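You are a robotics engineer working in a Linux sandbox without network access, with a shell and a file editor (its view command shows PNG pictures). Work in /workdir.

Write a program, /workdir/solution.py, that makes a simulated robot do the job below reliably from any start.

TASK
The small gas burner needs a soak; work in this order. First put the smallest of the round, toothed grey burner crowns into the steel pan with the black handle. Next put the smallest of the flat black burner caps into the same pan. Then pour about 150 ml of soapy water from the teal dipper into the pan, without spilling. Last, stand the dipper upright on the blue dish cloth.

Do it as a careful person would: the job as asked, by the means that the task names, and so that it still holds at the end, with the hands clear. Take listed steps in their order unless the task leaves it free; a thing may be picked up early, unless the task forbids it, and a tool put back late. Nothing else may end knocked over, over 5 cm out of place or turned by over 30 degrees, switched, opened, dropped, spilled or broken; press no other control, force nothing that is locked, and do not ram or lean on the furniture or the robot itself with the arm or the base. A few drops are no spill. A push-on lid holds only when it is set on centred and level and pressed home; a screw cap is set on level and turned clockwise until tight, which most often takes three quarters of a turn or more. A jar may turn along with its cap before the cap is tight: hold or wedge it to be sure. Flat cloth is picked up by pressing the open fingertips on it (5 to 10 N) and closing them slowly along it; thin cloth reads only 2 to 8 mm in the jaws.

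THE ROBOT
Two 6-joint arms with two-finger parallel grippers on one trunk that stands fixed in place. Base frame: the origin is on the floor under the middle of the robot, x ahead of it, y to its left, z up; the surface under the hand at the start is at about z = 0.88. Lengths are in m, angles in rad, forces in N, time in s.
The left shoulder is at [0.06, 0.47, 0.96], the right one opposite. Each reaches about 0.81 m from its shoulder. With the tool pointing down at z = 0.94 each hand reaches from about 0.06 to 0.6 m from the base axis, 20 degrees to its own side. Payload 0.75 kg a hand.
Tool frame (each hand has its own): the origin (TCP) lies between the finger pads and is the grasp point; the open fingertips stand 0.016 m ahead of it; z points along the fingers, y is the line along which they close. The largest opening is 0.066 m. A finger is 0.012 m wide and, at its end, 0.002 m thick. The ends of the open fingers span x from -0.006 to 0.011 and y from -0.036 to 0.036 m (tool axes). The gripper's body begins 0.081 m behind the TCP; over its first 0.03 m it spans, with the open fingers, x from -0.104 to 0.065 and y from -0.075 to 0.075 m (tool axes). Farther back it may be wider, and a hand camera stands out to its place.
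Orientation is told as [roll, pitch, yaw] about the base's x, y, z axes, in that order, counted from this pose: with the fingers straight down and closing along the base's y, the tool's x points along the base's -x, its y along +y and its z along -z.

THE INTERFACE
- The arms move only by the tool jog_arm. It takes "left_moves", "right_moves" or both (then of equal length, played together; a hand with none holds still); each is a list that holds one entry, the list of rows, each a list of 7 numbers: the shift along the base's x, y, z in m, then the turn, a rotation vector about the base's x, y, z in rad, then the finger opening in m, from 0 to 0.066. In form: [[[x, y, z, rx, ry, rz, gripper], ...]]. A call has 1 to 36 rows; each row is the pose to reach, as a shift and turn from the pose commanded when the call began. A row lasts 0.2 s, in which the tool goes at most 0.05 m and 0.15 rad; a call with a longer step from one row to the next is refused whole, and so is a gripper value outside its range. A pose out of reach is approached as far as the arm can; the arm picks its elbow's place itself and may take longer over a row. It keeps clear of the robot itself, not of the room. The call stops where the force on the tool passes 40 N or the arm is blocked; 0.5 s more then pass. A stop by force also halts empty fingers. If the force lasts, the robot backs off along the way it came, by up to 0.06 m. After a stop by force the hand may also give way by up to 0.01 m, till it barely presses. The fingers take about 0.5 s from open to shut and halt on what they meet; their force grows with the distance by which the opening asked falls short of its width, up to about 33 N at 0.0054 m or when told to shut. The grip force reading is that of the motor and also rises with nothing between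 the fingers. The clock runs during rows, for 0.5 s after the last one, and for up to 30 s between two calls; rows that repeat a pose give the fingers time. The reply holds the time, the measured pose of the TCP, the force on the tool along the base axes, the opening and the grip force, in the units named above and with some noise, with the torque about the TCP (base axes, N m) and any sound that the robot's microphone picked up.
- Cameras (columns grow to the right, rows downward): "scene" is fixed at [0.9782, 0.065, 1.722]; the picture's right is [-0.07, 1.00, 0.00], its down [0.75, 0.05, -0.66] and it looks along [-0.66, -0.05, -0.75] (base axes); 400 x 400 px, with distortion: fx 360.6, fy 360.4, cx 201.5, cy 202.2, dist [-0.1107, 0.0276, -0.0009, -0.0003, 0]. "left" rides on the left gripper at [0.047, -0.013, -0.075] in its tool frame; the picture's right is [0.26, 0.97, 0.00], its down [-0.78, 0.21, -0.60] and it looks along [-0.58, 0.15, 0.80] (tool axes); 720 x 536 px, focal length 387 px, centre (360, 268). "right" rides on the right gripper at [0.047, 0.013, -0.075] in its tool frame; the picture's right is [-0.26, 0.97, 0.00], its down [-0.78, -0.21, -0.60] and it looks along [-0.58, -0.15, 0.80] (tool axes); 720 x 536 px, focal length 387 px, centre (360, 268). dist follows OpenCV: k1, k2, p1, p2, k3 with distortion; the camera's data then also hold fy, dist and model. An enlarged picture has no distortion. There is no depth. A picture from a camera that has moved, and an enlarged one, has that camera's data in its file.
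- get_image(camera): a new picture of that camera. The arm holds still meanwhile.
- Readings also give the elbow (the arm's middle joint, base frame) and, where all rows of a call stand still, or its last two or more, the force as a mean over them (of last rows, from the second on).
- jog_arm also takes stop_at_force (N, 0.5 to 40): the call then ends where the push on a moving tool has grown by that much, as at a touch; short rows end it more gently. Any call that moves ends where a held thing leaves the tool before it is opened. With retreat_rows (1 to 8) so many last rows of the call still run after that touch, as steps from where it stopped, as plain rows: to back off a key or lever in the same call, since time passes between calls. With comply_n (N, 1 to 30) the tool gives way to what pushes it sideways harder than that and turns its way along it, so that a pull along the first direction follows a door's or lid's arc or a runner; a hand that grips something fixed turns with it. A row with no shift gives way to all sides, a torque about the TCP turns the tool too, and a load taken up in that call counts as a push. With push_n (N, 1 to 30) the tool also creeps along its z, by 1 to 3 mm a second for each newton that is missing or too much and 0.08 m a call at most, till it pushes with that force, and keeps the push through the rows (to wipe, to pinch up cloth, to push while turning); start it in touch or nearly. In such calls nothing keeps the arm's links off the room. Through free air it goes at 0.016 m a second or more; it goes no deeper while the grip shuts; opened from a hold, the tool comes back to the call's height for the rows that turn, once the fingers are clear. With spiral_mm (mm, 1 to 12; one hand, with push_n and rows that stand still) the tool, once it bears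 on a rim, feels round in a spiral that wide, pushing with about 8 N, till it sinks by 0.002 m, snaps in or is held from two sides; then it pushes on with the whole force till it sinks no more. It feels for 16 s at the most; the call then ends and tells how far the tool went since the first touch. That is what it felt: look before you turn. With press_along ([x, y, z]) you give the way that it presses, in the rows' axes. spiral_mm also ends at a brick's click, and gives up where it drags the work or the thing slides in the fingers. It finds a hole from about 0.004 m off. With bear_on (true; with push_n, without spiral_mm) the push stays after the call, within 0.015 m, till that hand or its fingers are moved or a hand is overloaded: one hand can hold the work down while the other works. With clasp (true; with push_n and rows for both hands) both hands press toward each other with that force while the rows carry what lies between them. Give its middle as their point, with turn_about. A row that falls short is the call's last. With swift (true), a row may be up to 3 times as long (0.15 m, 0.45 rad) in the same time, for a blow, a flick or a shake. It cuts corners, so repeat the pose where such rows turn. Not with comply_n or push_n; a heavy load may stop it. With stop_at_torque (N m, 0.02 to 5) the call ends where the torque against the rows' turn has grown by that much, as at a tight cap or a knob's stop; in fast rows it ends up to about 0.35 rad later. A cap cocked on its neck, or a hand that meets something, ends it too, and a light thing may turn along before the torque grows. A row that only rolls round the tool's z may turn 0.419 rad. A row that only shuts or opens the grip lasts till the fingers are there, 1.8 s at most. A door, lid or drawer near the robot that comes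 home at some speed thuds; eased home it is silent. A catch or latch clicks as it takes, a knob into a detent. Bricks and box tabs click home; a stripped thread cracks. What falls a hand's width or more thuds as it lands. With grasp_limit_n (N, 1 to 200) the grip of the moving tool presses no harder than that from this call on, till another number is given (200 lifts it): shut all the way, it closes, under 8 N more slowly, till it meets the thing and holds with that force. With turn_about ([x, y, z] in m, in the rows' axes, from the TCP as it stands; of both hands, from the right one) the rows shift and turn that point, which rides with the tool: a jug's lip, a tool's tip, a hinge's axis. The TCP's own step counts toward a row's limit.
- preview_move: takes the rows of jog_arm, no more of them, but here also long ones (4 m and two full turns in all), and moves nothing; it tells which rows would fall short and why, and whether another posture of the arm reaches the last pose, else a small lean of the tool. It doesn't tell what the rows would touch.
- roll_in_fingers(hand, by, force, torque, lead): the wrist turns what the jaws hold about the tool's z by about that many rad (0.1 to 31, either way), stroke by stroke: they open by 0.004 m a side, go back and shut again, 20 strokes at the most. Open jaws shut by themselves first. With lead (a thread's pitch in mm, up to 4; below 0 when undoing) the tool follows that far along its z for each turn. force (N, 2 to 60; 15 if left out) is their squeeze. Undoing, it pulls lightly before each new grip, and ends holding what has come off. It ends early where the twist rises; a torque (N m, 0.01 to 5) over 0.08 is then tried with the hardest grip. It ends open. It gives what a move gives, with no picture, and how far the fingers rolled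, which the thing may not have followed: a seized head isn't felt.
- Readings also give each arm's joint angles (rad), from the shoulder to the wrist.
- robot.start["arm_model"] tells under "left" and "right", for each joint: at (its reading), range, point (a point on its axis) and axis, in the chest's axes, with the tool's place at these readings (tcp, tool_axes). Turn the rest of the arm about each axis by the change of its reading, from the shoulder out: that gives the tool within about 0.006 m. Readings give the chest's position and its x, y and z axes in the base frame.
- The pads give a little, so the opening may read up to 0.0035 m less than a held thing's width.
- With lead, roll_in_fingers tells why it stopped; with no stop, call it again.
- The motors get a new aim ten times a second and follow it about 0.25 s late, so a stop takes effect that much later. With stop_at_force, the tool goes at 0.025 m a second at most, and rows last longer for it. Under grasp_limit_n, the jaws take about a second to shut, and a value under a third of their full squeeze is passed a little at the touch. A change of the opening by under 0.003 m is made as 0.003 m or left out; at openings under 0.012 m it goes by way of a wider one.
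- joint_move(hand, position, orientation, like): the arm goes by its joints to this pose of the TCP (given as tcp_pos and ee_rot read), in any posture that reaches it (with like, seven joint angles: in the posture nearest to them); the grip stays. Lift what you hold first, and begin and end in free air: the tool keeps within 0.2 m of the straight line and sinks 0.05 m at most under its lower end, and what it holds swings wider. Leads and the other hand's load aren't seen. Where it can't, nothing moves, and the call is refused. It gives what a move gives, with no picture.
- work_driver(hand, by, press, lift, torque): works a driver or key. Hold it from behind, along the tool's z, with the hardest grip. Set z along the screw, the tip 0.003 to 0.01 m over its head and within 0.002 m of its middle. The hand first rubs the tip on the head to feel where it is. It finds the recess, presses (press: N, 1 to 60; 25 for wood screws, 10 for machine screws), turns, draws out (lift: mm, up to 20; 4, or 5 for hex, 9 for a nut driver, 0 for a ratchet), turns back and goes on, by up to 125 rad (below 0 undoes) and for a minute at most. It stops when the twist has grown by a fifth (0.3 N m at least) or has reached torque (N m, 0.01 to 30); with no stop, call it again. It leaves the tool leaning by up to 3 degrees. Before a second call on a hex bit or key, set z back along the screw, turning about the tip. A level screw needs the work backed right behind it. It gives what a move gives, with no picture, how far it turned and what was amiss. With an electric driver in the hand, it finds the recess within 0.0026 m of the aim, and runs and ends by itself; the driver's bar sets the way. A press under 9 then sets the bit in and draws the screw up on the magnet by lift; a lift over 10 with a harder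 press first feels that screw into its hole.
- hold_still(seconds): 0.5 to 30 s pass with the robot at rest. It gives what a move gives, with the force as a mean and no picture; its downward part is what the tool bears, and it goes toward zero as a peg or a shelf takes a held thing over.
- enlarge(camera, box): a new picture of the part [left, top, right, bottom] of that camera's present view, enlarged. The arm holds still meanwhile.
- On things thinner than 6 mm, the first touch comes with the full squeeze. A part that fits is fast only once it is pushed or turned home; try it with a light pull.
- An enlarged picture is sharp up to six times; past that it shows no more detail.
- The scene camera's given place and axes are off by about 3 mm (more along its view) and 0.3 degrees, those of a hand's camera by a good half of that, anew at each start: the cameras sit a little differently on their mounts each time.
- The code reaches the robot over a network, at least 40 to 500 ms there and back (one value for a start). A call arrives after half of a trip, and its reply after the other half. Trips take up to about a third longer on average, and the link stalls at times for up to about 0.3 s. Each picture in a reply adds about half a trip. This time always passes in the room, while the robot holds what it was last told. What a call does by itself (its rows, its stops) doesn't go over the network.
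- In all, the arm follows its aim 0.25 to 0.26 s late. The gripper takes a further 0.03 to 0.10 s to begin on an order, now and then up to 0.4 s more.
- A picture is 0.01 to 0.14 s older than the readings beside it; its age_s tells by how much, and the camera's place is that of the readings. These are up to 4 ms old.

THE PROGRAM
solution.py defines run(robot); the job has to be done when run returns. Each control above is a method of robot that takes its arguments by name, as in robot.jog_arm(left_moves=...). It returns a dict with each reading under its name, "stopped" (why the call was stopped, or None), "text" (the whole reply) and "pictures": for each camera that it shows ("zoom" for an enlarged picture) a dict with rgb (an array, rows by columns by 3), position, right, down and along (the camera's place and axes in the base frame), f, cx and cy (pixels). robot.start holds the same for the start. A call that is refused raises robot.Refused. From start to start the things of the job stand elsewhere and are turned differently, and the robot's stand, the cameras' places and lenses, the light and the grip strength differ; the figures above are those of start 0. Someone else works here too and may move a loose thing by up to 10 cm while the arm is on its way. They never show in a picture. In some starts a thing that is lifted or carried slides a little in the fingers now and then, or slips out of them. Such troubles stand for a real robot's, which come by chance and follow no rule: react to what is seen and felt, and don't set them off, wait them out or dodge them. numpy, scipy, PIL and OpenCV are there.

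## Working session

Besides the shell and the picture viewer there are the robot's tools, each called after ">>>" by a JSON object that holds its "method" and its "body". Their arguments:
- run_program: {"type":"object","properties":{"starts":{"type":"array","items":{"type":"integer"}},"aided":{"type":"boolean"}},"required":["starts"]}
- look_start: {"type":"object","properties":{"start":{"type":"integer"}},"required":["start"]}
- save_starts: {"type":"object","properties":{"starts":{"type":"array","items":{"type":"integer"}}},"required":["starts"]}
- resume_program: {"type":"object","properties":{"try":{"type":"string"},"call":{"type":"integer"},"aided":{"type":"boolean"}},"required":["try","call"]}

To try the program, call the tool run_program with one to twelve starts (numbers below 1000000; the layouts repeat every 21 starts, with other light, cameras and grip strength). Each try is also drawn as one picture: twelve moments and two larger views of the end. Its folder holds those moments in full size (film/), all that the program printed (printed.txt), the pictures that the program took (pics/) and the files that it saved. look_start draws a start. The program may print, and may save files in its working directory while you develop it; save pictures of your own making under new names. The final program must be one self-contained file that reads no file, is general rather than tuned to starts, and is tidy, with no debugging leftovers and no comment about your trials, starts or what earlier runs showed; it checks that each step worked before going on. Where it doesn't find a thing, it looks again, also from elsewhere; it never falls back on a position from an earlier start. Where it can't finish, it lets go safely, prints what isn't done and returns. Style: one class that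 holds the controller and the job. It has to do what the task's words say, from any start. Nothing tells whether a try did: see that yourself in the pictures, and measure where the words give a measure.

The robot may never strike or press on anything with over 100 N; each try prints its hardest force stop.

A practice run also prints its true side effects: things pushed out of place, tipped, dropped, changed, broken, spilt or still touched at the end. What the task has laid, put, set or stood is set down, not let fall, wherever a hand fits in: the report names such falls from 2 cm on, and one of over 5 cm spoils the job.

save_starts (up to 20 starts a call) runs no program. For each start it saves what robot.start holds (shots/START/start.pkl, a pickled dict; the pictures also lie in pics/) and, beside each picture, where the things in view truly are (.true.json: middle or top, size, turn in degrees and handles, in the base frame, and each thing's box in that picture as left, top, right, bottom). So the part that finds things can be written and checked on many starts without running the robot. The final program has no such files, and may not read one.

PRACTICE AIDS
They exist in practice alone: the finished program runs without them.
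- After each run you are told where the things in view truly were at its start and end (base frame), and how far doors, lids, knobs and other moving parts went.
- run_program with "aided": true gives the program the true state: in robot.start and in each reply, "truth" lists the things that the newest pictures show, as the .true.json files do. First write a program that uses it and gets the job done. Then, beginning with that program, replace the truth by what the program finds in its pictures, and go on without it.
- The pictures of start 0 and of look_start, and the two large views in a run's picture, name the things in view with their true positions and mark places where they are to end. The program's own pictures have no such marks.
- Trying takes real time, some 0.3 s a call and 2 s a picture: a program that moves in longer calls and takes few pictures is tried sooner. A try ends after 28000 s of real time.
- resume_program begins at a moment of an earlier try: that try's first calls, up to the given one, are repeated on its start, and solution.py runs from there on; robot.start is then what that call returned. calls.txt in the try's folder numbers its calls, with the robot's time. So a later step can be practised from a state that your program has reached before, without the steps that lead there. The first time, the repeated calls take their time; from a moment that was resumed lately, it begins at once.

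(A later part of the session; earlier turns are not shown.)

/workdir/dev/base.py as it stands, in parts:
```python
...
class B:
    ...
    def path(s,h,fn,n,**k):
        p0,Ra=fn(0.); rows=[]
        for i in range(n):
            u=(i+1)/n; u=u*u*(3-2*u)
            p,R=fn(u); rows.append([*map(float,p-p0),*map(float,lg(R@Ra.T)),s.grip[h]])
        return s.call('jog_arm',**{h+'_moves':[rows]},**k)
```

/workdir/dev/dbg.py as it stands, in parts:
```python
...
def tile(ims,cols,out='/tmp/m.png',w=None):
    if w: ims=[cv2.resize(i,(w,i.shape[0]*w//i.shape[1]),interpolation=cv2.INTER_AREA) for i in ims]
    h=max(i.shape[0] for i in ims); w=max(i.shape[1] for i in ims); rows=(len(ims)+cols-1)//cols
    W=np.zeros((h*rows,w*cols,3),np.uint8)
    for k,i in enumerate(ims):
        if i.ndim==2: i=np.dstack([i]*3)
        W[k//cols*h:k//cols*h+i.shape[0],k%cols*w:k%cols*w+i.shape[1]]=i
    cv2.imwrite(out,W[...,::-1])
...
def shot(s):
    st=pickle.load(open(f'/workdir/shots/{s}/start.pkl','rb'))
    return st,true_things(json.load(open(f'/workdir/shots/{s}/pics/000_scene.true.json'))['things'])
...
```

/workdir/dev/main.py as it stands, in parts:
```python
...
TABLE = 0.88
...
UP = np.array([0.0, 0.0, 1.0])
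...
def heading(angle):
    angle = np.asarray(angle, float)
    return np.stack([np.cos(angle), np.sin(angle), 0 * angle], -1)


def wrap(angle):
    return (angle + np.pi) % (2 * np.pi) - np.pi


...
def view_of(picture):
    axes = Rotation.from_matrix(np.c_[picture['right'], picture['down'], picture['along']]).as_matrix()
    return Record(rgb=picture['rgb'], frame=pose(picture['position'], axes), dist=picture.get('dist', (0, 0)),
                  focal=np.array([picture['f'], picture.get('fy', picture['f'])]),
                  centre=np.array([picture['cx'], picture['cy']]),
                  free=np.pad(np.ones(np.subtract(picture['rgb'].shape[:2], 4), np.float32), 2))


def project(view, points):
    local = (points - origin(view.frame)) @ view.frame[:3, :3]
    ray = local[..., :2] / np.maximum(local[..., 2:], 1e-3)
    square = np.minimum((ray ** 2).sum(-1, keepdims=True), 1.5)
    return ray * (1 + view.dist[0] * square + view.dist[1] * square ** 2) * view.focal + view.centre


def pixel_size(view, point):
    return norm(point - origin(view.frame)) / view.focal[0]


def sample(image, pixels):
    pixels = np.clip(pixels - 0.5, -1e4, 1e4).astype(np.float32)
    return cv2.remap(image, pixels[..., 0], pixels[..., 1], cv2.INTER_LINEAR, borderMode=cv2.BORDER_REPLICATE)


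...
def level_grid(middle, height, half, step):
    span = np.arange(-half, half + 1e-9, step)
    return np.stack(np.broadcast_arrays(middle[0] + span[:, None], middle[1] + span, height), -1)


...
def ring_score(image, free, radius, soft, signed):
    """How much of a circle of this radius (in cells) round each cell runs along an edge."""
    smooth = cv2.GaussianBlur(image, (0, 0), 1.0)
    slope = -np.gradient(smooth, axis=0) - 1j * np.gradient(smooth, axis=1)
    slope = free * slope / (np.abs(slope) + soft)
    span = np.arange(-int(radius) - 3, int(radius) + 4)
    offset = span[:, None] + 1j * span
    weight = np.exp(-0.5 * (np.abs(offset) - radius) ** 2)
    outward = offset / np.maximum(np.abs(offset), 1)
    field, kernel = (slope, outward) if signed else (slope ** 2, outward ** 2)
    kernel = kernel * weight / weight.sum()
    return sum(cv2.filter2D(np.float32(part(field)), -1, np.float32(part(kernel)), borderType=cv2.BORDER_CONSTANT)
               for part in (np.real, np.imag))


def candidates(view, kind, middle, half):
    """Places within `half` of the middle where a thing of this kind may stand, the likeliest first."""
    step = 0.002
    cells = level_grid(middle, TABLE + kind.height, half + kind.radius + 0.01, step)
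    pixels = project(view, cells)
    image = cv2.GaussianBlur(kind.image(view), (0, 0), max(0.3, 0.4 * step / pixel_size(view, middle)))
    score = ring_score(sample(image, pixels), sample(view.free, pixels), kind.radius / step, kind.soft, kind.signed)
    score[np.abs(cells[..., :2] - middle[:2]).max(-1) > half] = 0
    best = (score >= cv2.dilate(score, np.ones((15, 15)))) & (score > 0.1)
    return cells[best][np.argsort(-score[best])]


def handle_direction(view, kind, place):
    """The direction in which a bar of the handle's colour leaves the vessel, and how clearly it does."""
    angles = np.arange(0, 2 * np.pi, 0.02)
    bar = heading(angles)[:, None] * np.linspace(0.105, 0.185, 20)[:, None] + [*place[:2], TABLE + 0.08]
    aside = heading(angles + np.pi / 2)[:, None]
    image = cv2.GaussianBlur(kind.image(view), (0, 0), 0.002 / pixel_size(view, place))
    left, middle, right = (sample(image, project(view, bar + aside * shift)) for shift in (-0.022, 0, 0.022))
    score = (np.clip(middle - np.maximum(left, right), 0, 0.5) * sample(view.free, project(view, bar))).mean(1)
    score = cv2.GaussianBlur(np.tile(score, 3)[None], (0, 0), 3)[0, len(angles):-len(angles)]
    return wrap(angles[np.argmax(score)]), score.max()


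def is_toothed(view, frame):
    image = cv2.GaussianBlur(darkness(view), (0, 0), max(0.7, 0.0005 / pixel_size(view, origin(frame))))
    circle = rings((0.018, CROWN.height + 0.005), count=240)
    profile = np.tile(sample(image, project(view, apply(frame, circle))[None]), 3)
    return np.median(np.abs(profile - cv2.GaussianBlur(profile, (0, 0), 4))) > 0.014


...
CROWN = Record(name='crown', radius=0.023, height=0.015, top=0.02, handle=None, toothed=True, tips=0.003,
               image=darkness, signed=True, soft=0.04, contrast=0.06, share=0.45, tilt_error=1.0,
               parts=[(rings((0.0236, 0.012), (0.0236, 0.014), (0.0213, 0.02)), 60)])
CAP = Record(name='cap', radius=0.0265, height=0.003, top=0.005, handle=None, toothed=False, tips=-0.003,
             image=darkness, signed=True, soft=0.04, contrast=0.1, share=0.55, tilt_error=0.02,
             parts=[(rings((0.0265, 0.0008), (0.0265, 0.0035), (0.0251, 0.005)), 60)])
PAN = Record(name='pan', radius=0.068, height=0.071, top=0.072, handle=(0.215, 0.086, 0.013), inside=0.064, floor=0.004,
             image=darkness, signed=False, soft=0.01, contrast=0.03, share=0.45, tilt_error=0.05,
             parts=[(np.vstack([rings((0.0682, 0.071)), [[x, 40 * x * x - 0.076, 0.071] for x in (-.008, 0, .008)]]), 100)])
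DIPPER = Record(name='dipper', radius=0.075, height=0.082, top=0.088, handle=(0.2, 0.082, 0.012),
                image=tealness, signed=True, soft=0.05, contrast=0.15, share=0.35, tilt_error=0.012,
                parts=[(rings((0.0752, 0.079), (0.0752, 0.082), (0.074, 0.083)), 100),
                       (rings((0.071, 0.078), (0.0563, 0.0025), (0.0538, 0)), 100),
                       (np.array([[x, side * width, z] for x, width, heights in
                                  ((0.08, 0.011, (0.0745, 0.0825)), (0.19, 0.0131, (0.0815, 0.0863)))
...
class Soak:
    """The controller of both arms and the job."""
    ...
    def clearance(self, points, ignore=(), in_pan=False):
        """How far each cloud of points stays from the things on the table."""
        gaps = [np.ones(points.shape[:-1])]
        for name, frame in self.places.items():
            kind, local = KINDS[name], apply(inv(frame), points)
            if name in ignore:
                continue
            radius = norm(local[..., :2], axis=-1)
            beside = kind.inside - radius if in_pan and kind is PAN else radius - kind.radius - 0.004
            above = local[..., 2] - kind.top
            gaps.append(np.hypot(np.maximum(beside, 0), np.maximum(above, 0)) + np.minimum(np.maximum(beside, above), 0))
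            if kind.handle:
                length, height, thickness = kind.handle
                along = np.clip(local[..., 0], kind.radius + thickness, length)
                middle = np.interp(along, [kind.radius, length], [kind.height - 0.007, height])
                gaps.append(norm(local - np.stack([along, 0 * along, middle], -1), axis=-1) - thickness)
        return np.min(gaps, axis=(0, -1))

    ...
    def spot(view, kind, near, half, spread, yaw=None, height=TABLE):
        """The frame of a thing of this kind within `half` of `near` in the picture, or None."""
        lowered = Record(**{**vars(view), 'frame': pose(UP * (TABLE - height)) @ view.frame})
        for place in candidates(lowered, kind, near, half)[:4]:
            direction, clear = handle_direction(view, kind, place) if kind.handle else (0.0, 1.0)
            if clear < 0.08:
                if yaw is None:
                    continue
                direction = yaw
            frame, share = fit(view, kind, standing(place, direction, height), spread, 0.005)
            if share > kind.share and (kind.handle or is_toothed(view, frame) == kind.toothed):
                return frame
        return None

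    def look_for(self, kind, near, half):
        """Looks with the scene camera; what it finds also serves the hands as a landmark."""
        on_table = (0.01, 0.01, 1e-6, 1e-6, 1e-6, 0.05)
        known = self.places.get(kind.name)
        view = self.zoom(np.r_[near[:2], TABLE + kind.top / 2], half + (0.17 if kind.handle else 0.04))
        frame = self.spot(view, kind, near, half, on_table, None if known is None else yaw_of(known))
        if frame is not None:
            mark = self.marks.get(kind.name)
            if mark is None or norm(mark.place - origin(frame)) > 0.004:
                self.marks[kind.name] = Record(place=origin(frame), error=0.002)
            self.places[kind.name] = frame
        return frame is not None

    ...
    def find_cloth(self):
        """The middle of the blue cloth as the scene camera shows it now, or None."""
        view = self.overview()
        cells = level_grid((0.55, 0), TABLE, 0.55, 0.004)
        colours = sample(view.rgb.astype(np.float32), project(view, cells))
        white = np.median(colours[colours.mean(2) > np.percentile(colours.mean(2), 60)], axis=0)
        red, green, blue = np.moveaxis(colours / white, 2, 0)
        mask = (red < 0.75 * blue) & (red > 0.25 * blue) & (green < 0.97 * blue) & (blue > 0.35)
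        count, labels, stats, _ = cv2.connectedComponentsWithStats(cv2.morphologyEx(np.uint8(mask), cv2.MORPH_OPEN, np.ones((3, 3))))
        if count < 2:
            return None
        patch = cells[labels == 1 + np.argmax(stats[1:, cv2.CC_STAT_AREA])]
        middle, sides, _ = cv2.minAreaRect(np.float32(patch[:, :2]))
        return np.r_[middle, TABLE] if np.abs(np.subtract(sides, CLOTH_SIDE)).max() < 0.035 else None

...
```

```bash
        worth = norm(spots, axis=1) if other is None else np.minimum(norm((pan + spots - origin(other))[:, :2], axis=1), 0.057)
        leans = np.array([[x, y, 0] for x in np.arange(-4, 5) * 0.09 for y in np.arange(-4, 5) * 0.09 if np.hypot(x, y) < 0.37])
        rotations = (turn(leans)[:, None] @ turn(np.arange(18)[:, None] * UP * np.pi / 9) @ TOOL_DOWN).reshape(-1, 3, 3)
        body = np.vstack([hand(2 * kind.radius + 0.006), apply(self.hold, rings((kind.radius, kind.top - 0.012 * (kind is CROWN)), (0.01, 0), count=12))])
        turned = pose(-rotations @ origin(self.hold) * [1, 1, 0], rotations)
        turned[:, 2, 3] = TABLE + PAN.floor + 0.004 - apply(turned, body)[..., 2].min(1)
        frames = np.array([pose(pan * [1, 1, 0] + spot) @ turned for spot in spots])
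        room = np.array([self.clearance(apply(row, body), ignore=['crown', 'cap'], in_pan=True) for row in frames])
        score = worth[:, None] + 2.5 * np.minimum(room, 0.005) - 0.008 * np.repeat(norm(leans, axis=1), 18)
        order = np.argsort(-score.ravel())
        for batch in np.array_split(order[:6000], 20):
            ends = frames.reshape(-1, 4, 4)[batch]
            reach = np.minimum(margin(arm, solve(arm, ends)), margin(arm, solve(arm, ends @ pose(-UP * 0.1))))
            if reach.max() > 0.06:
                return pose(-pan) @ ends[np.argmax(reach > 0.06)]
        raise RuntimeError('the hand cannot get into the pan')

    def set_in_pan(self, kind):
        """Carries the part into the pan and lets it go there. False if it was lost on the way."""
        arm = self.right
        for _ in range(4):
            self.find(PAN)
            pan, setting = self.places['pan'], self.plan_setting(kind)
            goal = pose(origin(pan)) @ setting
            self.travel(arm, goal @ pose(-UP * 0.1))
            self.move(arm, goal @ pose(-UP * 0.085), 0.5, 0.002)
            if not self.still_holds(kind):
                return False
            if self.look_for(PAN, origin(pan), 0.12) and apart(pan, self.places['pan']) > 0.005:
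                continue
            self.move(arm, goal @ pose(-UP * 0.03), 0.4, 0.002)
            self.move(arm, goal, 0.3, 0.003)
            self.grip(arm, 2 * kind.radius + 0.007)
            arm.holding = None
            self.move(arm, goal @ pose(-UP * 0.1), 0.4)
            return True
        raise RuntimeError('the pan does not stay in place')

    def lies_in_pan(self, kind):
        """Looks into the pan for the part, from another side if need be."""
        arm = self.right
        self.grip(arm, OPEN)
        for twist in (0.0, 1.2, -1.2):
            if self.peer(arm, origin(self.places['pan']), 0.2, twist, 0.15):
                self.sight(arm, PAN)
                spread = (0.01, 0.01, 0.008, 0.15, 0.15, 0.05)
                frame = self.spot(self.hand_view(arm), kind, origin(self.places['pan']), 0.045, spread, height=TABLE + PAN.floor)
                if frame is not None:
                    self.places[kind.name] = frame
                    return True
        return False

    def put_in_pan(self, kind):
        for _ in range(6):
            if self.pick(kind) and self.set_in_pan(kind) and self.lies_in_pan(kind):
                return
        raise RuntimeError(f'the {kind.name} could not be put into the pan')

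    # -------------------------------------------------------------- the job

    def survey(self):
        self.park(self.left)
        for kind in (PAN, DIPPER, CAP, CROWN):
            self.find(kind)
        self.learn_arm(self.right, CAP, 0.15)
        if self.peer(self.right, origin(self.places['pan']), 0.2, 0.0, 0.15):
            self.sight(self.right, PAN)

    def run(self):
        self.survey()
        self.put_in_pan(CROWN)
        self.put_in_pan(CAP)
        self.park(self.right)


def run(robot):
    Soak(robot).run()
E
cat > dev/harness.py <<'E'


# ======== debug harness (practice only) ========
import pickle, time, traceback, functools
np.set_printoptions(precision=4, suppress=True, linewidth=200)
LOG=[]; TRUTH={}; OUT=[]
def say(*a): OUT.append(' '.join(str(x) for x in a))
def true_place(name):
    key={'pan':'milk pan','dipper':'water dipper','cap':'small burner cap','crown':'small burner crown','cloth':'dish cloth'}[name]
    t=TRUTH.get(key)
    if t is None: return np.full(3,np.nan)
    if name in('pan','dipper'):
        p=np.array(t['handles'][0])-{'pan':.16,'dipper':.135}[name]*heading(np.radians(t['yaw'])); p[2]=t['foot_top_z'][0]; return p
    return np.r_[t['centre'][:2],t.get('foot_top_z',[.88])[0]]
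class Spy:
    def __init__(s,r):
        s.r=r; s.start=r.start; s.Refused=r.Refused; s.t=0; s.add('start',{},r.start)
    def add(s,n,k,o):
        for t in o.get('truth',[]): TRUTH[t['name']]=t
        s.t=o.get('time_s',s.t)
        o=dict(o); o['pictures']={c:{**p,'rgb':None,'jpg':cv2.imencode('.png' if c=='zoom' else '.jpg',p['rgb'],[cv2.IMWRITE_JPEG_QUALITY,95])[1]} for c,p in o.get('pictures',{}).items()}
        LOG.append((n,k,o))
        x=[l for l in o.get('text','').split('\n') if not l.startswith(('left_','right_','time','chest','taken')) and 'joints allow' not in l and 'times;' not in l and l]
        if n!='start' and (x or o.get('stopped')): say('   >>',len(LOG)-1,o.get('stopped'),x)
    def __getattr__(s,n):
        def f(**k):
            o=getattr(s.r,n)(**k); s.add(n,k,o); return o
        return f
def brief(x):
    if isinstance(x,Record): return getattr(x,'name','view')
    if isinstance(x,np.ndarray) and x.shape==(4,4): return f'<{origin(x)} y{np.degrees(yaw_of(x)):.0f} l{np.degrees(lean_of(x)):.1f}>'
    if isinstance(x,np.ndarray): return str(x) if x.size<8 else '[..]'
    if isinstance(x,float): return f'{x:.4g}'
    if callable(x) or isinstance(x,list): return '.'
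    return str(x)
DEPTH=[0]; STATE=[]
def trace(name,extra=None):
    if not hasattr(Soak,name): return
    f=getattr(Soak,name)
    @functools.wraps(f)
    def g(s,*a,**k):
        DEPTH[0]+=1; n0=len(LOG); c=time.process_time()
        try: r=f(s,*a,**k)
        finally: DEPTH[0]-=1
        say(' '*DEPTH[0]+f'[{n0}-{len(LOG)-1} t{s.robot.t:.0f} c{time.process_time()-c:.1f}] {name}({", ".join(map(brief,a))}) -> {brief(r)}',extra(s,r,*a) if extra else '')
        return r
    setattr(Soak,name,g)
def err(s,kind):
    return f'err {((origin(s.places[kind.name])-true_place(kind.name))*1000).round(1)} yaw {np.degrees(yaw_of(s.places[kind.name])):.1f}' if kind.name in s.places else ''
def moved(s,r,arm,frame,*a):
    t=s.tool(arm); return f'miss {((origin(t)-origin(frame))*1000).round(1)} {np.degrees(turn_vector(t[:3,:3]@frame[:3,:3].T)).round(1)} F {LOG[-1][2].get(arm.name+"_force")} m {margin(arm,arm.angles):.2f}'
trace('move',moved); trace('travel',moved)
trace('grip',lambda s,r,arm,*a:f'gap {arm.gap} F {LOG[-1][2].get(arm.name+"_force")} z {s.tool(arm)[2,3]:.4f}')
trace('look_for',lambda s,r,k,*a:err(s,k))
trace('sight',lambda s,r,arm,k,*a:err(s,k)+f' dq {np.degrees(arm.offsets).round(1)} T {(arm.shift*1000).round(1)} m {(arm.mount_shift*1000).round(1)}')
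trace('lies_in_pan',lambda s,r,k:err(s,k)+f' true rel {((true_place(k.name)-true_place("pan"))*1000).round(1)} tilt {TRUTH.get("small burner "+k.name,{}).get("tilt")} pan {true_place("pan")}')
for n in ['find_cloth','plan_pinch','plan_setting','pick','set_in_pan','watch_dipper','take_dipper','carry','tip','gauge','pour','stand_dipper','set_down','plan_pour','bring']: trace(n)
_fit=fit
def fit(view,kind,frame,spread,reach):
    r=_fit(view,kind,frame,spread,reach)
    say(' '*DEPTH[0]+f' . fit {kind.name} pic {len(LOG)-1} {brief(r[0])} share {r[1]:.2f}')
    STATE.append((len(LOG)-1,kind.name,view.frame.copy(),frame,r[0],r[1]))
    return r
def run(robot):
    spy=Spy(robot); s=None
    try:
        s=Soak(spy); (experiment if 'experiment' in globals() else Soak.run)(s)
    except Exception: say(traceback.format_exc()); print(traceback.format_exc()[-300:])
    finally:
        open('trace.txt','w').write('\n'.join(OUT)+'\n')
        pickle.dump(LOG,open('log.pkl','wb')); pickle.dump(STATE,open('fits.pkl','wb'))
E
cat >> dev/dbg.py <<'E'
def unpack(p):
    if p.get('rgb') is None: p=dict(p,rgb=cv2.imdecode(p['jpg'],1))
    return p
E
cat > /tmp/a.py <<'E'
import sys,time; sys.path.insert(0,'/workdir/dev')
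from dbg import *
from main import *
for s in range(21):
    st,T=shot(s); v=view_of(st['pictures']['scene']); out=[]
    for k in (PAN,DIPPER,CAP,CROWN):
        c=candidates(v,k,np.array([.5,0,.88]),.6); c=np.array([p for p in c if .2<p[0]<.75])
        d=norm((c-T[k.name][0])[:,:2],axis=1); i=np.argmin(d); out.append(f'{k.name} #{i} {d[i]*1000:3.0f}')
        if k.handle: y,cl=handle_direction(v,k,c[i]); out.append(f'({np.degrees(wrap(y-T[k.name][1])):3.0f} {cl:.2f})')
    S=Soak(Record(start=st,get_image=lambda camera:st)); c=S.find_cloth()
    print(s,*out,None if c is None else ((c-T['cloth'][0])*1000).round())
a=S.right; t=time.time(); q=solve(a,S.tool(a)); print(q-a.angles,time.time()-t, origin(S.tool(a)),st['right_tcp_pos'])
E
python3 /tmp/a.py
```

```text
0 pan #0  11 ( 75 0.11) dipper #0  11 (  3 0.36) cap #0   8 crown #1  10 [ 2. -9.  0.]
1 pan #0   3 ( -1 0.24) dipper #0  12 ( -4 0.32) cap #0   4 crown #1   5 [ 0. -1.  0.]
2 pan #0   4 ( -1 0.31) dipper #0   9 (  2 0.35) cap #0   4 crown #1   5 [3. 0. 0.]
3 pan #0   2 ( -0 0.31) dipper #0   4 ( -2 0.34) cap #0   3 crown #1   3 [-0. -1.  0.]
4 pan #0  12 (  8 0.09) dipper #0  15 ( -3 0.33) cap #0  10 crown #1   8 [ 8. -1.  0.]
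5 pan #0   4 (  6 0.16) dipper #0   3 (  2 0.35) cap #0   5 crown #1   4 [-2. -3.  0.]
6 pan #0   6 ( -0 0.32) dipper #0   6 (  2 0.34) cap #0   6 crown #0   6 [-5. -0.  0.]
7 pan #0  13 (  5 0.25) dipper #0   9 (  1 0.35) cap #0  13 crown #1  12 [-10.  -3.   0.]
8 pan #0   4 (  6 0.20) dipper #0   7 (  2 0.35) cap #0   9 crown #1   7 [ 4. -1.  0.]
9 pan #0   4 ( -1 0.24) dipper #0  11 ( -2 0.35) cap #0   5 crown #1   6 [ 0. -4.  0.]
10 pan #0   6 ( -1 0.31) dipper #0   2 ( -2 0.35) cap #0   5 crown #0   4 [0. 3. 0.]
11 pan #0   0 (-99 0.18) dipper #0   4 (  0 0.36) cap #0   6 crown #0   4 None
12 pan #1   2 ( -4 0.17) dipper #0   4 (  2 0.35) cap #0   4 crown #1   2 [-3. -5.  0.]
13 pan #0   6 (  3 0.20) dipper #0  11 ( -0 0.35) cap #0   9 crown #2   8 [-1.  4.  0.]
14 pan #0   4 ( -1 0.23) dipper #0  10 (  2 0.28) cap #0   4 crown #95  18 [ 4. -0.  0.]
15 pan #0   4 (  2 0.25) dipper #0   3 (  1 0.37) cap #0   3 crown #1   3 None
16 pan #0  11 (  3 0.13) dipper #0   5 (  3 0.34) cap #0   9 crown #0   9 [-8.  6.  0.]
17 pan #0   4 (  2 0.24) dipper #0   4 ( -2 0.36) cap #0   7 crown #1   5 [-3. -8.  0.]
18 pan #0   2 (  1 0.28) dipper #0   6 (  1 0.35) cap #0   5 crown #1   4 [-2.  1.  0.]
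19 pan #0   4 ( -0 0.32) dipper #0   1 ( -2 0.34) cap #0   4 crown #0   4 [0. 3. 0.]
20 pan #0   9 ( 10 0.14) dipper #0   5 ( -2 0.36) cap #2   9 crown #0   5 [-0. -5.  0.]
[[ 0.  0. -0. -0.  0.  0.]] 0.0016121864318847656 [ 0.2826 -0.2135  1.1663] [0.2822, -0.2137, 1.1661]
```

```bash
cd /workdir; cat > /tmp/a.py <<'E'
import sys,time; sys.path.insert(0,'/workdir/dev')
from dbg import *
from main import *
ims=[]
for s in (0,11,14,15):
    st,T=shot(s); v=view_of(st['pictures']['scene'])
    cells=level_grid((.55,0),TABLE,.5,.002); im=sample(v.rgb,project(v,cells)); ims.append(im)
for s in (0,11,14,15):
    st,T=shot(s); v=view_of(st['pictures']['scene'])
    colours=sample(v.rgb.astype(np.float32),project(v,cells))
    white = np.median(colours[colours.mean(2) > np.percentile(colours.mean(2), 60)], axis=0)
    red, green, blue = np.moveaxis(colours / white, 2, 0)
    ims.append(np.uint8(255*((red < 0.75 * blue) & (red > 0.25 * blue) & (green < 0.97 * blue) & (blue > 0.35))))
tile(ims,4,w=450)
for s in range(21):
    st,T=shot(s); v=view_of(st['pictures']['scene']); colours=sample(v.rgb.astype(np.float32),project(v,cells))
    white = np.median(colours[colours.mean(2) > np.percentile(colours.mean(2), 60)], axis=0)
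    c=sample(v.rgb.astype(np.float32),project(v,level_grid(T['cloth'][0],TABLE,.08,.004))).reshape(-1,3)/white
    print(s,white,np.percentile(c[:,0]/c[:,2],[2,50,98]).round(2),np.percentile(c[:,1]/c[:,2],[2,50,98]).round(2),np.percentile(c[:,2],[2,50,98]).round(2))
E
python3 /tmp/a.py
```

```text
0 [181.     190.5537 185.9062] [0.59 0.61 0.63] [0.84 0.86 0.88] [0.73 0.77 0.8 ]
1 [189.8438 198.375  195.1284] [0.62 0.64 0.65] [0.86 0.87 0.88] [0.74 0.76 0.81]
2 [174.3516 185.     172.8438] [0.6  0.62 0.64] [0.86 0.87 0.88] [0.71 0.74 0.78]
3 [182.2236 187.     180.4473] [0.59 0.6  0.62] [0.85 0.86 0.88] [0.68 0.72 0.75]
4 [163.2676 179.9141 182.2354] [0.62 0.64 0.66] [0.85 0.87 0.88] [0.76 0.8  0.83]
5 [186.     197.6875 196.4873] [0.61 0.62 0.63] [0.85 0.86 0.87] [0.7  0.73 0.77]
6 [175.25   196.3066 204.1719] [0.6  0.61 0.62] [0.86 0.87 0.88] [0.69 0.72 0.76]
7 [171.9648 180.375  177.625 ] [0.59 0.6  0.62] [0.86 0.87 0.87] [0.68 0.72 0.77]
8 [174.     171.4688 154.7358] [0.62 0.63 0.64] [0.86 0.87 0.87] [0.76 0.78 0.82]
9 [177.3125 197.3828 200.5742] [0.61 0.63 0.65] [0.86 0.87 0.88] [0.72 0.75 0.78]
10 [184.8481 196.6895 201.9175] [0.6  0.62 0.64] [0.86 0.87 0.88] [0.73 0.76 0.8 ]
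11 [174.4375 179.1875 177.3242] [0.61 0.62 0.63] [0.85 0.86 0.87] [0.75 0.78 0.81]
12 [197.4375 202.6265 204.25  ] [0.62 0.63 0.64] [0.86 0.87 0.88] [0.77 0.79 0.82]
13 [184.1689 190.8516 181.9062] [0.6  0.61 0.62] [0.85 0.86 0.87] [0.71 0.74 0.77]
14 [157.     168.5938 168.0312] [0.61 0.62 0.64] [0.86 0.87 0.87] [0.69 0.73 0.75]
15 [200.3848 202.5938 201.625 ] [0.6  0.61 0.63] [0.85 0.87 0.88] [0.7  0.72 0.76]
16 [158.625  165.6562 168.2466] [0.59 0.6  0.61] [0.85 0.86 0.87] [0.72 0.75 0.78]
17 [183.5    199.7812 210.    ] [0.6  0.61 0.62] [0.86 0.86 0.87] [0.74 0.77 0.8 ]
18 [182.0723 188.875  186.75  ] [0.58 0.6  0.62] [0.84 0.86 0.87] [0.72 0.76 0.8 ]
19 [183.625  195.3906 199.0254] [0.6  0.61 0.62] [0.86 0.87 0.88] [0.71 0.75 0.8 ]
20 [194.7188 203.5312 202.9609] [0.62 0.64 0.65] [0.85 0.87 0.88] [0.73 0.76 0.8 ]
```

View /tmp/m.png

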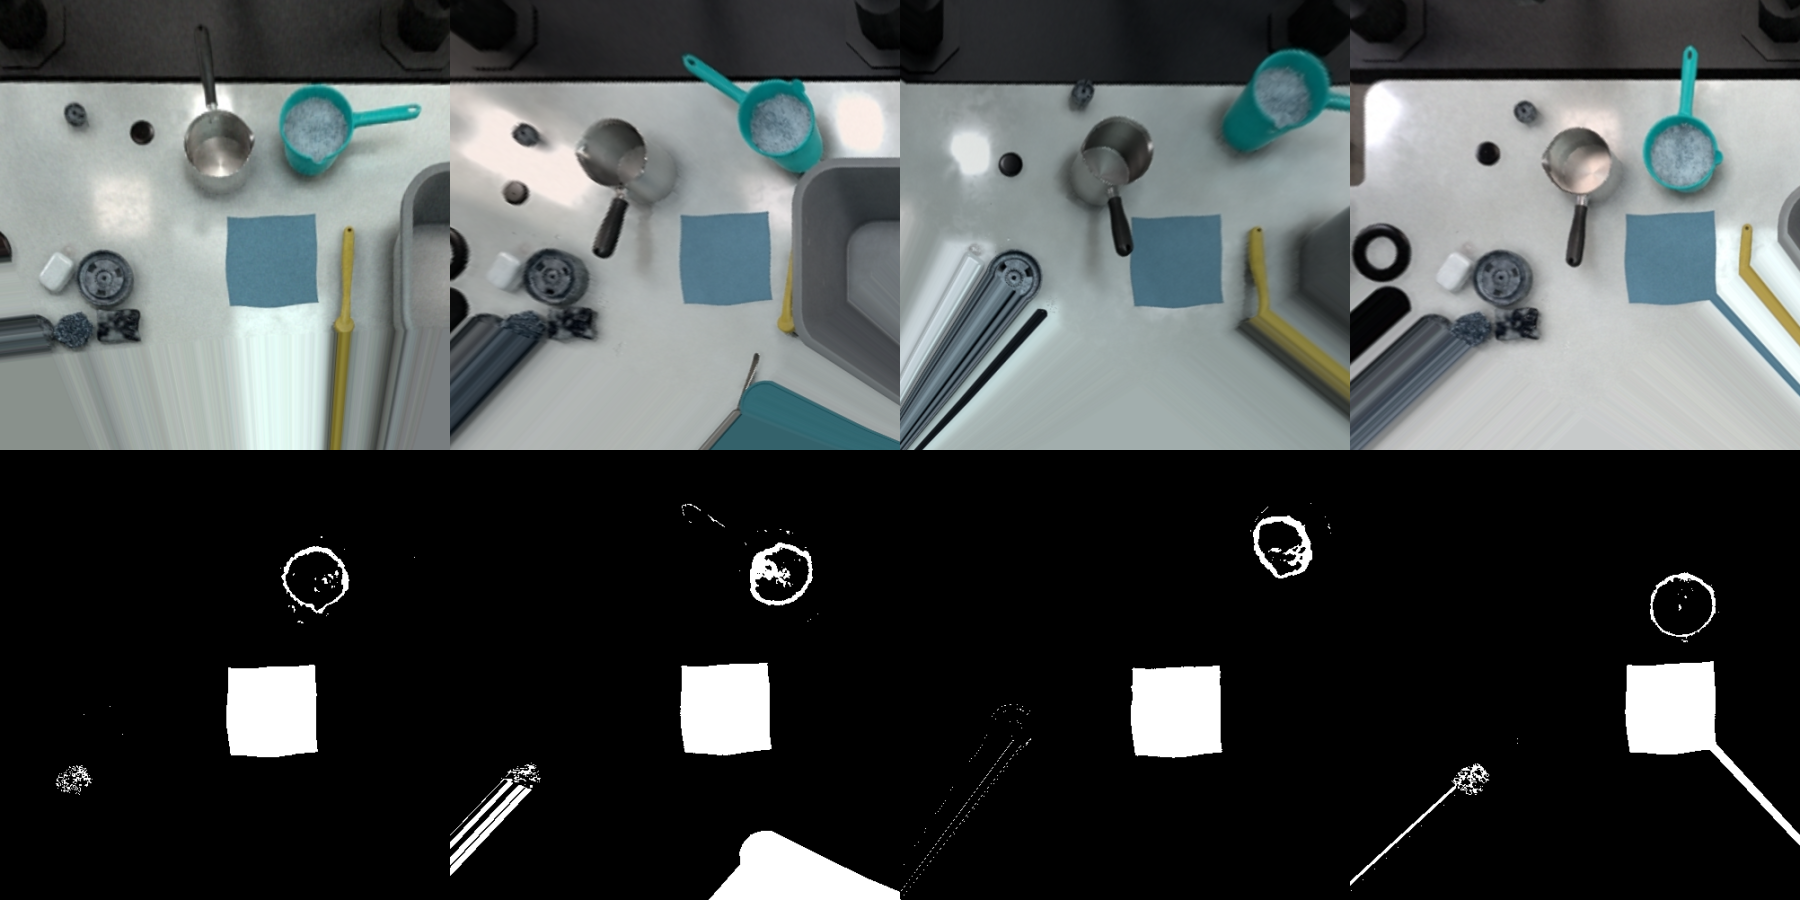

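```bash
cd /workdir; cat > dev/ed.py <<'E'
def edit(*pairs,path='/workdir/dev/main.py'):
    s=open(path).read()
    for a,b in pairs:
        assert s.count(a)==1,(s.count(a),a)
        s=s.replace(a,b)
    open(path,'w').write(s)
def swap(start,end,new,path='/workdir/dev/main.py'):
    s=open(path).read(); assert s.count(start)==1,(s.count(start),start)
    a=s.index(start); b=s.index(end,a+1)
    open(path,'w').write(s[:a]+new+s[b:])
E
python3 - <<'E'
import sys; sys.path.insert(0,'dev')
from ed import *
swap("    field, kernel = (slope, outward) if signed","def candidates",'''    terms = [(slope ** power, outward ** power * weight / weight.sum()) for power in ((1, 2) if signed else (2,))]
    return sum(cv2.filter2D(np.float32(part(field)), -1, np.float32(part(kernel)), borderType=cv2.BORDER_CONSTANT)
               for field, kernel in terms for part in (np.real, np.imag)) / len(terms)


''')
swap("def handle_direction","def is_toothed",'''def handle_direction(view, kind, place):
    """The direction in which a bar of the handle's colour leaves the vessel, and how clearly it does."""
    angles = np.arange(0, 2 * np.pi, 0.02)
    axis = np.linspace(*kind.handle, 30)[7:-4]
    bar = heading(angles)[:, None] * axis[:, :1] + UP * axis[:, 2:] + [*place[:2], TABLE]
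    aside = heading(angles + np.pi / 2)[:, None]
    coloured = np.float32(kind.image(view) > kind.handle_tone)
    coloured = cv2.GaussianBlur(coloured, (0, 0), 0.003 / pixel_size(view, place))
    left, middle, right = (sample(coloured, project(view, bar + aside * shift)) for shift in (-0.022, 0, 0.022))
    free = sample(view.free, project(view, bar))
    score = (free * middle * (1 - 0.6 * np.maximum(left, right))).mean(1) + 0.3 * (free * middle).min(1)
    score = cv2.GaussianBlur(np.tile(score, 3)[None], (0, 0), 3)[0, len(angles):-len(angles)]
    return wrap(angles[np.argmax(score)]), score.max()


''')
edit(("handle=(0.215, 0.086, 0.013), inside=0.064, floor=0.004,","inside=0.064, floor=0.004,\n             handle=np.array([[0.08, 0, 0.06], [0.21, 0, 0.087]]), handle_tone=-0.42,"),
("handle=(0.2, 0.082, 0.012),","\n                handle=np.array([[0.08, 0, 0.078], [0.2, 0, 0.084]]), handle_tone=0.45,"),
("""            if kind.handle:
                length, height, thickness = kind.handle
                along = np.clip(local[..., 0], kind.radius + thickness, length)
                middle = np.interp(along, [kind.radius, length], [kind.height - 0.007, height])
                gaps.append(norm(local - np.stack([along, 0 * along, middle], -1), axis=-1) - thickness)
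""","""            if kind.handle is not None:
                root, end = kind.handle
                along = np.clip((local[..., :1] - root[0]) / (end[0] - root[0]), 0, 1)
                gaps.append(norm(local - root - along * (end - root), axis=-1) - 0.012)
"""),
("handle_direction(view, kind, place) if kind.handle else (0.0, 1.0)","(0.0, 1.0) if kind.handle is None else handle_direction(view, kind, place)"),
("if clear < 0.08:","if clear < 0.4:"),
("(kind.handle or is_toothed","(kind.handle is not None or is_toothed"),
("(0.17 if kind.handle else 0.04)","(0.04 if kind.handle is None else 0.17)"),
("""        colours = sample(view.rgb.astype(np.float32), project(view, cells))
        white = np.median(colours[colours.mean(2) > np.percentile(colours.mean(2), 60)], axis=0)
""","""        colours = sample(view.rgb * view.free[..., None], project(view, cells))
        shade = colours.mean(2)
        white = np.median(colours[shade > np.percentile(shade[shade > 0], 60)], axis=0)
"""),
("(red < 0.75 * blue) & (red > 0.25 * blue) & (green < 0.97 * blue) & (blue > 0.35)","(red < 0.72 * blue) & (red > 0.45 * blue) & (green < 0.93 * blue) & (blue > 0.3)"),
)
E
cat > dev/chk_scene.py <<'E'
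import sys,time; sys.path.insert(0,'/workdir/dev')
from dbg import *
from main import *
for s in range(21):
    st,T=shot(s); v=view_of(st['pictures']['scene']); out=[]
    for k in (PAN,DIPPER,CAP,CROWN):
        c=candidates(v,k,np.array([.5,0,.88]),.6); c=np.array([p for p in c if .2<p[0]<.75])
        d=norm((c-T[k.name][0])[:,:2],axis=1); i=np.argmin(d); out.append(f'{k.name} #{i} {d[i]*1000:3.0f}')
        if k.handle is not None: y,cl=handle_direction(v,k,c[i]); out.append(f'({np.degrees(wrap(y-T[k.name][1])):3.0f} {cl:.2f})')
    S=Soak(Record(start=st,get_image=lambda camera:st)); c=S.find_cloth()
    print(s,*out,None if c is None else ((c-T['cloth'][0])*1000).round())
E
python3 dev/chk_scene.py; cat dev/main.py dev/harness.py > solution.py
```

```text
0 pan #0  11 ( -1 0.71) dipper #0  11 (  1 0.91) cap #0   8 crown #1  10 [ 2. -9.  0.]
1 pan #0   3 (  0 0.94) dipper #0   8 ( -2 0.86) cap #0   4 crown #1   2 [ 2. -1.  0.]
2 pan #0   4 (  0 0.98) dipper #0   9 (  2 0.92) cap #0   4 crown #1   5 [ 4. -1.  0.]
3 pan #0   2 ( -0 1.00) dipper #0   3 ( -1 0.86) cap #0   3 crown #1   3 [ 0. -1.  0.]
4 pan #0  12 (  3 0.62) dipper #0  15 ( -2 0.86) cap #0  10 crown #1   8 [ 8. -1.  0.]
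5 pan #0   4 (  1 0.87) dipper #0   5 ( -1 0.88) cap #0   5 crown #1   4 [-2. -1.  0.]
6 pan #0   6 (  0 0.91) dipper #0  10 ( -1 0.92) cap #0   6 crown #1   6 [-5. -0.  0.]
7 pan #0  13 (  1 0.91) dipper #0   9 (  1 0.91) cap #0  13 crown #1  12 [-12.  -3.   0.]
8 pan #0   4 (  2 0.88) dipper #0   7 (  1 0.85) cap #0   9 crown #1   7 [ 3. -2.  0.]
9 pan #0   4 (  0 0.93) dipper #0  11 ( -1 0.89) cap #0   5 crown #1   3 [ 1. -4.  0.]
10 pan #0   6 ( -0 0.98) dipper #0   2 ( -1 0.92) cap #0   5 crown #0   4 [0. 3. 0.]
11 pan #0   0 (  1 0.84) dipper #0   3 ( -1 0.93) cap #0   6 crown #0   2 [-4. -1.  0.]
12 pan #1   2 ( -0 0.79) dipper #0   1 (  1 0.84) cap #0   4 crown #1   2 [-2. -5.  0.]
13 pan #0   6 (  0 0.90) dipper #0   9 ( -0 0.86) cap #0   9 crown #2   8 [0. 4. 0.]
14 pan #0   4 (  0 0.93) dipper #0   8 (  1 0.88) cap #0   4 crown #2   7 [ 5. -0.  0.]
15 pan #0   4 (  0 0.97) dipper #0   2 (  0 0.94) cap #0   3 crown #1   3 [-4. -1.  0.]
16 pan #0  11 (  2 0.77) dipper #0   6 (  2 0.90) cap #0   9 crown #0   9 [-8.  6.  0.]
17 pan #0   4 ( -0 0.88) dipper #0   4 ( -1 0.92) cap #0   7 crown #1   7 [-3. -8.  0.]
18 pan #0   2 (  0 0.96) dipper #0   5 ( -0 0.84) cap #0   5 crown #1   4 [-4.  1.  0.]
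19 pan #0   4 ( -0 1.01) dipper #0   1 ( -1 0.86) cap #0   4 crown #0   4 [-1.  2.  0.]
20 pan #0   9 (  4 0.79) dipper #0   3 ( -1 0.92) cap #2   7 crown #0   9 [ 0. -6.  0.]
```

>>> {"method": "run_program", "body": {"starts": [42,43], "aided": true}}

```text
start 42: the program ran to its end; ended at 200 s after 94 calls; force stops 0; side effects: none; picture: runs/011_start42/film.png
truly, at the start (base frame, m): small burner crown middle [0.314, -0.317, 0.89], turned 63.0 degrees; milk pan middle [0.342, -0.009, 0.929], turned -171.0 degrees; small burner cap middle [0.344, -0.175, 0.882], turned -70.0 degrees; water dipper middle [0.38, 0.265, 0.925], turned 96.0 degrees; dish cloth middle [0.628, 0.113, 0.881], its own corners [[0.521, 0.209, 0.881], [0.529, 0.013, 0.881], [0.728, 0.02, 0.881], [0.72, 0.217, 0.881]], 100% lying open
truly, at the end (base frame, m): small burner crown middle [0.447, -0.03, 0.895], turned 132.0 degrees; milk pan middle [0.347, -0.006, 0.929], turned -176.0 degrees; small burner cap middle [0.427, 0.022, 0.887], turned 91.0 degrees; water dipper middle [0.38, 0.265, 0.925], turned 96.0 degrees; dish cloth middle [0.628, 0.113, 0.881], its own corners [[0.521, 0.209, 0.881], [0.529, 0.013, 0.881], [0.728, 0.02, 0.881], [0.72, 0.217, 0.881]], 100% lying open; wok burner ring middle [0.615, -0.528, 0.883], turned -90.0 degrees; top drawer middle [0.467, 0.375, 0.756], slid to 0.0 (shut 0.0, open 0.475)
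truly, parts that move: top drawer slides from 0 (shut) to 475 (open) mm: 0 at the start, 0 to 0 on the way, 0 at the end

start 43: the program ran to its end; ended at 190 s after 82 calls; force stops 0; side effects: none; picture: runs/011_start43/film.png
truly, at the start (base frame, m): small burner crown middle [0.343, -0.26, 0.89], turned -119.0 degrees; milk pan middle [0.515, -0.064, 0.929], turned 0.0 degrees; small burner cap middle [0.465, -0.196, 0.882], turned 151.0 degrees; water dipper middle [0.33, 0.219, 0.925], turned -104.0 degrees; dish cloth middle [0.628, 0.113, 0.881], its own corners [[0.521, 0.209, 0.881], [0.529, 0.013, 0.881], [0.728, 0.02, 0.881], [0.72, 0.217, 0.881]], 100% lying open
truly, at the end (base frame, m): small burner crown middle [0.466, -0.081, 0.895], turned 149.0 degrees; milk pan middle [0.519, -0.063, 0.929], turned 0.0 degrees; small burner cap middle [0.436, -0.028, 0.887], turned -34.0 degrees; water dipper middle [0.33, 0.219, 0.925], turned -104.0 degrees; dish cloth middle [0.628, 0.113, 0.881], its own corners [[0.521, 0.209, 0.881], [0.529, 0.013, 0.881], [0.728, 0.02, 0.881], [0.72, 0.217, 0.881]], 100% lying open; wok burner ring middle [0.615, -0.528, 0.883], turned -90.0 degrees; top drawer middle [0.467, 0.375, 0.756], slid to 0.0 (shut 0.0, open 0.475)
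truly, parts that move: top drawer slides from 0 (shut) to 475 (open) mm: 0 at the start, 0 to 0 on the way, 0 at the end
```

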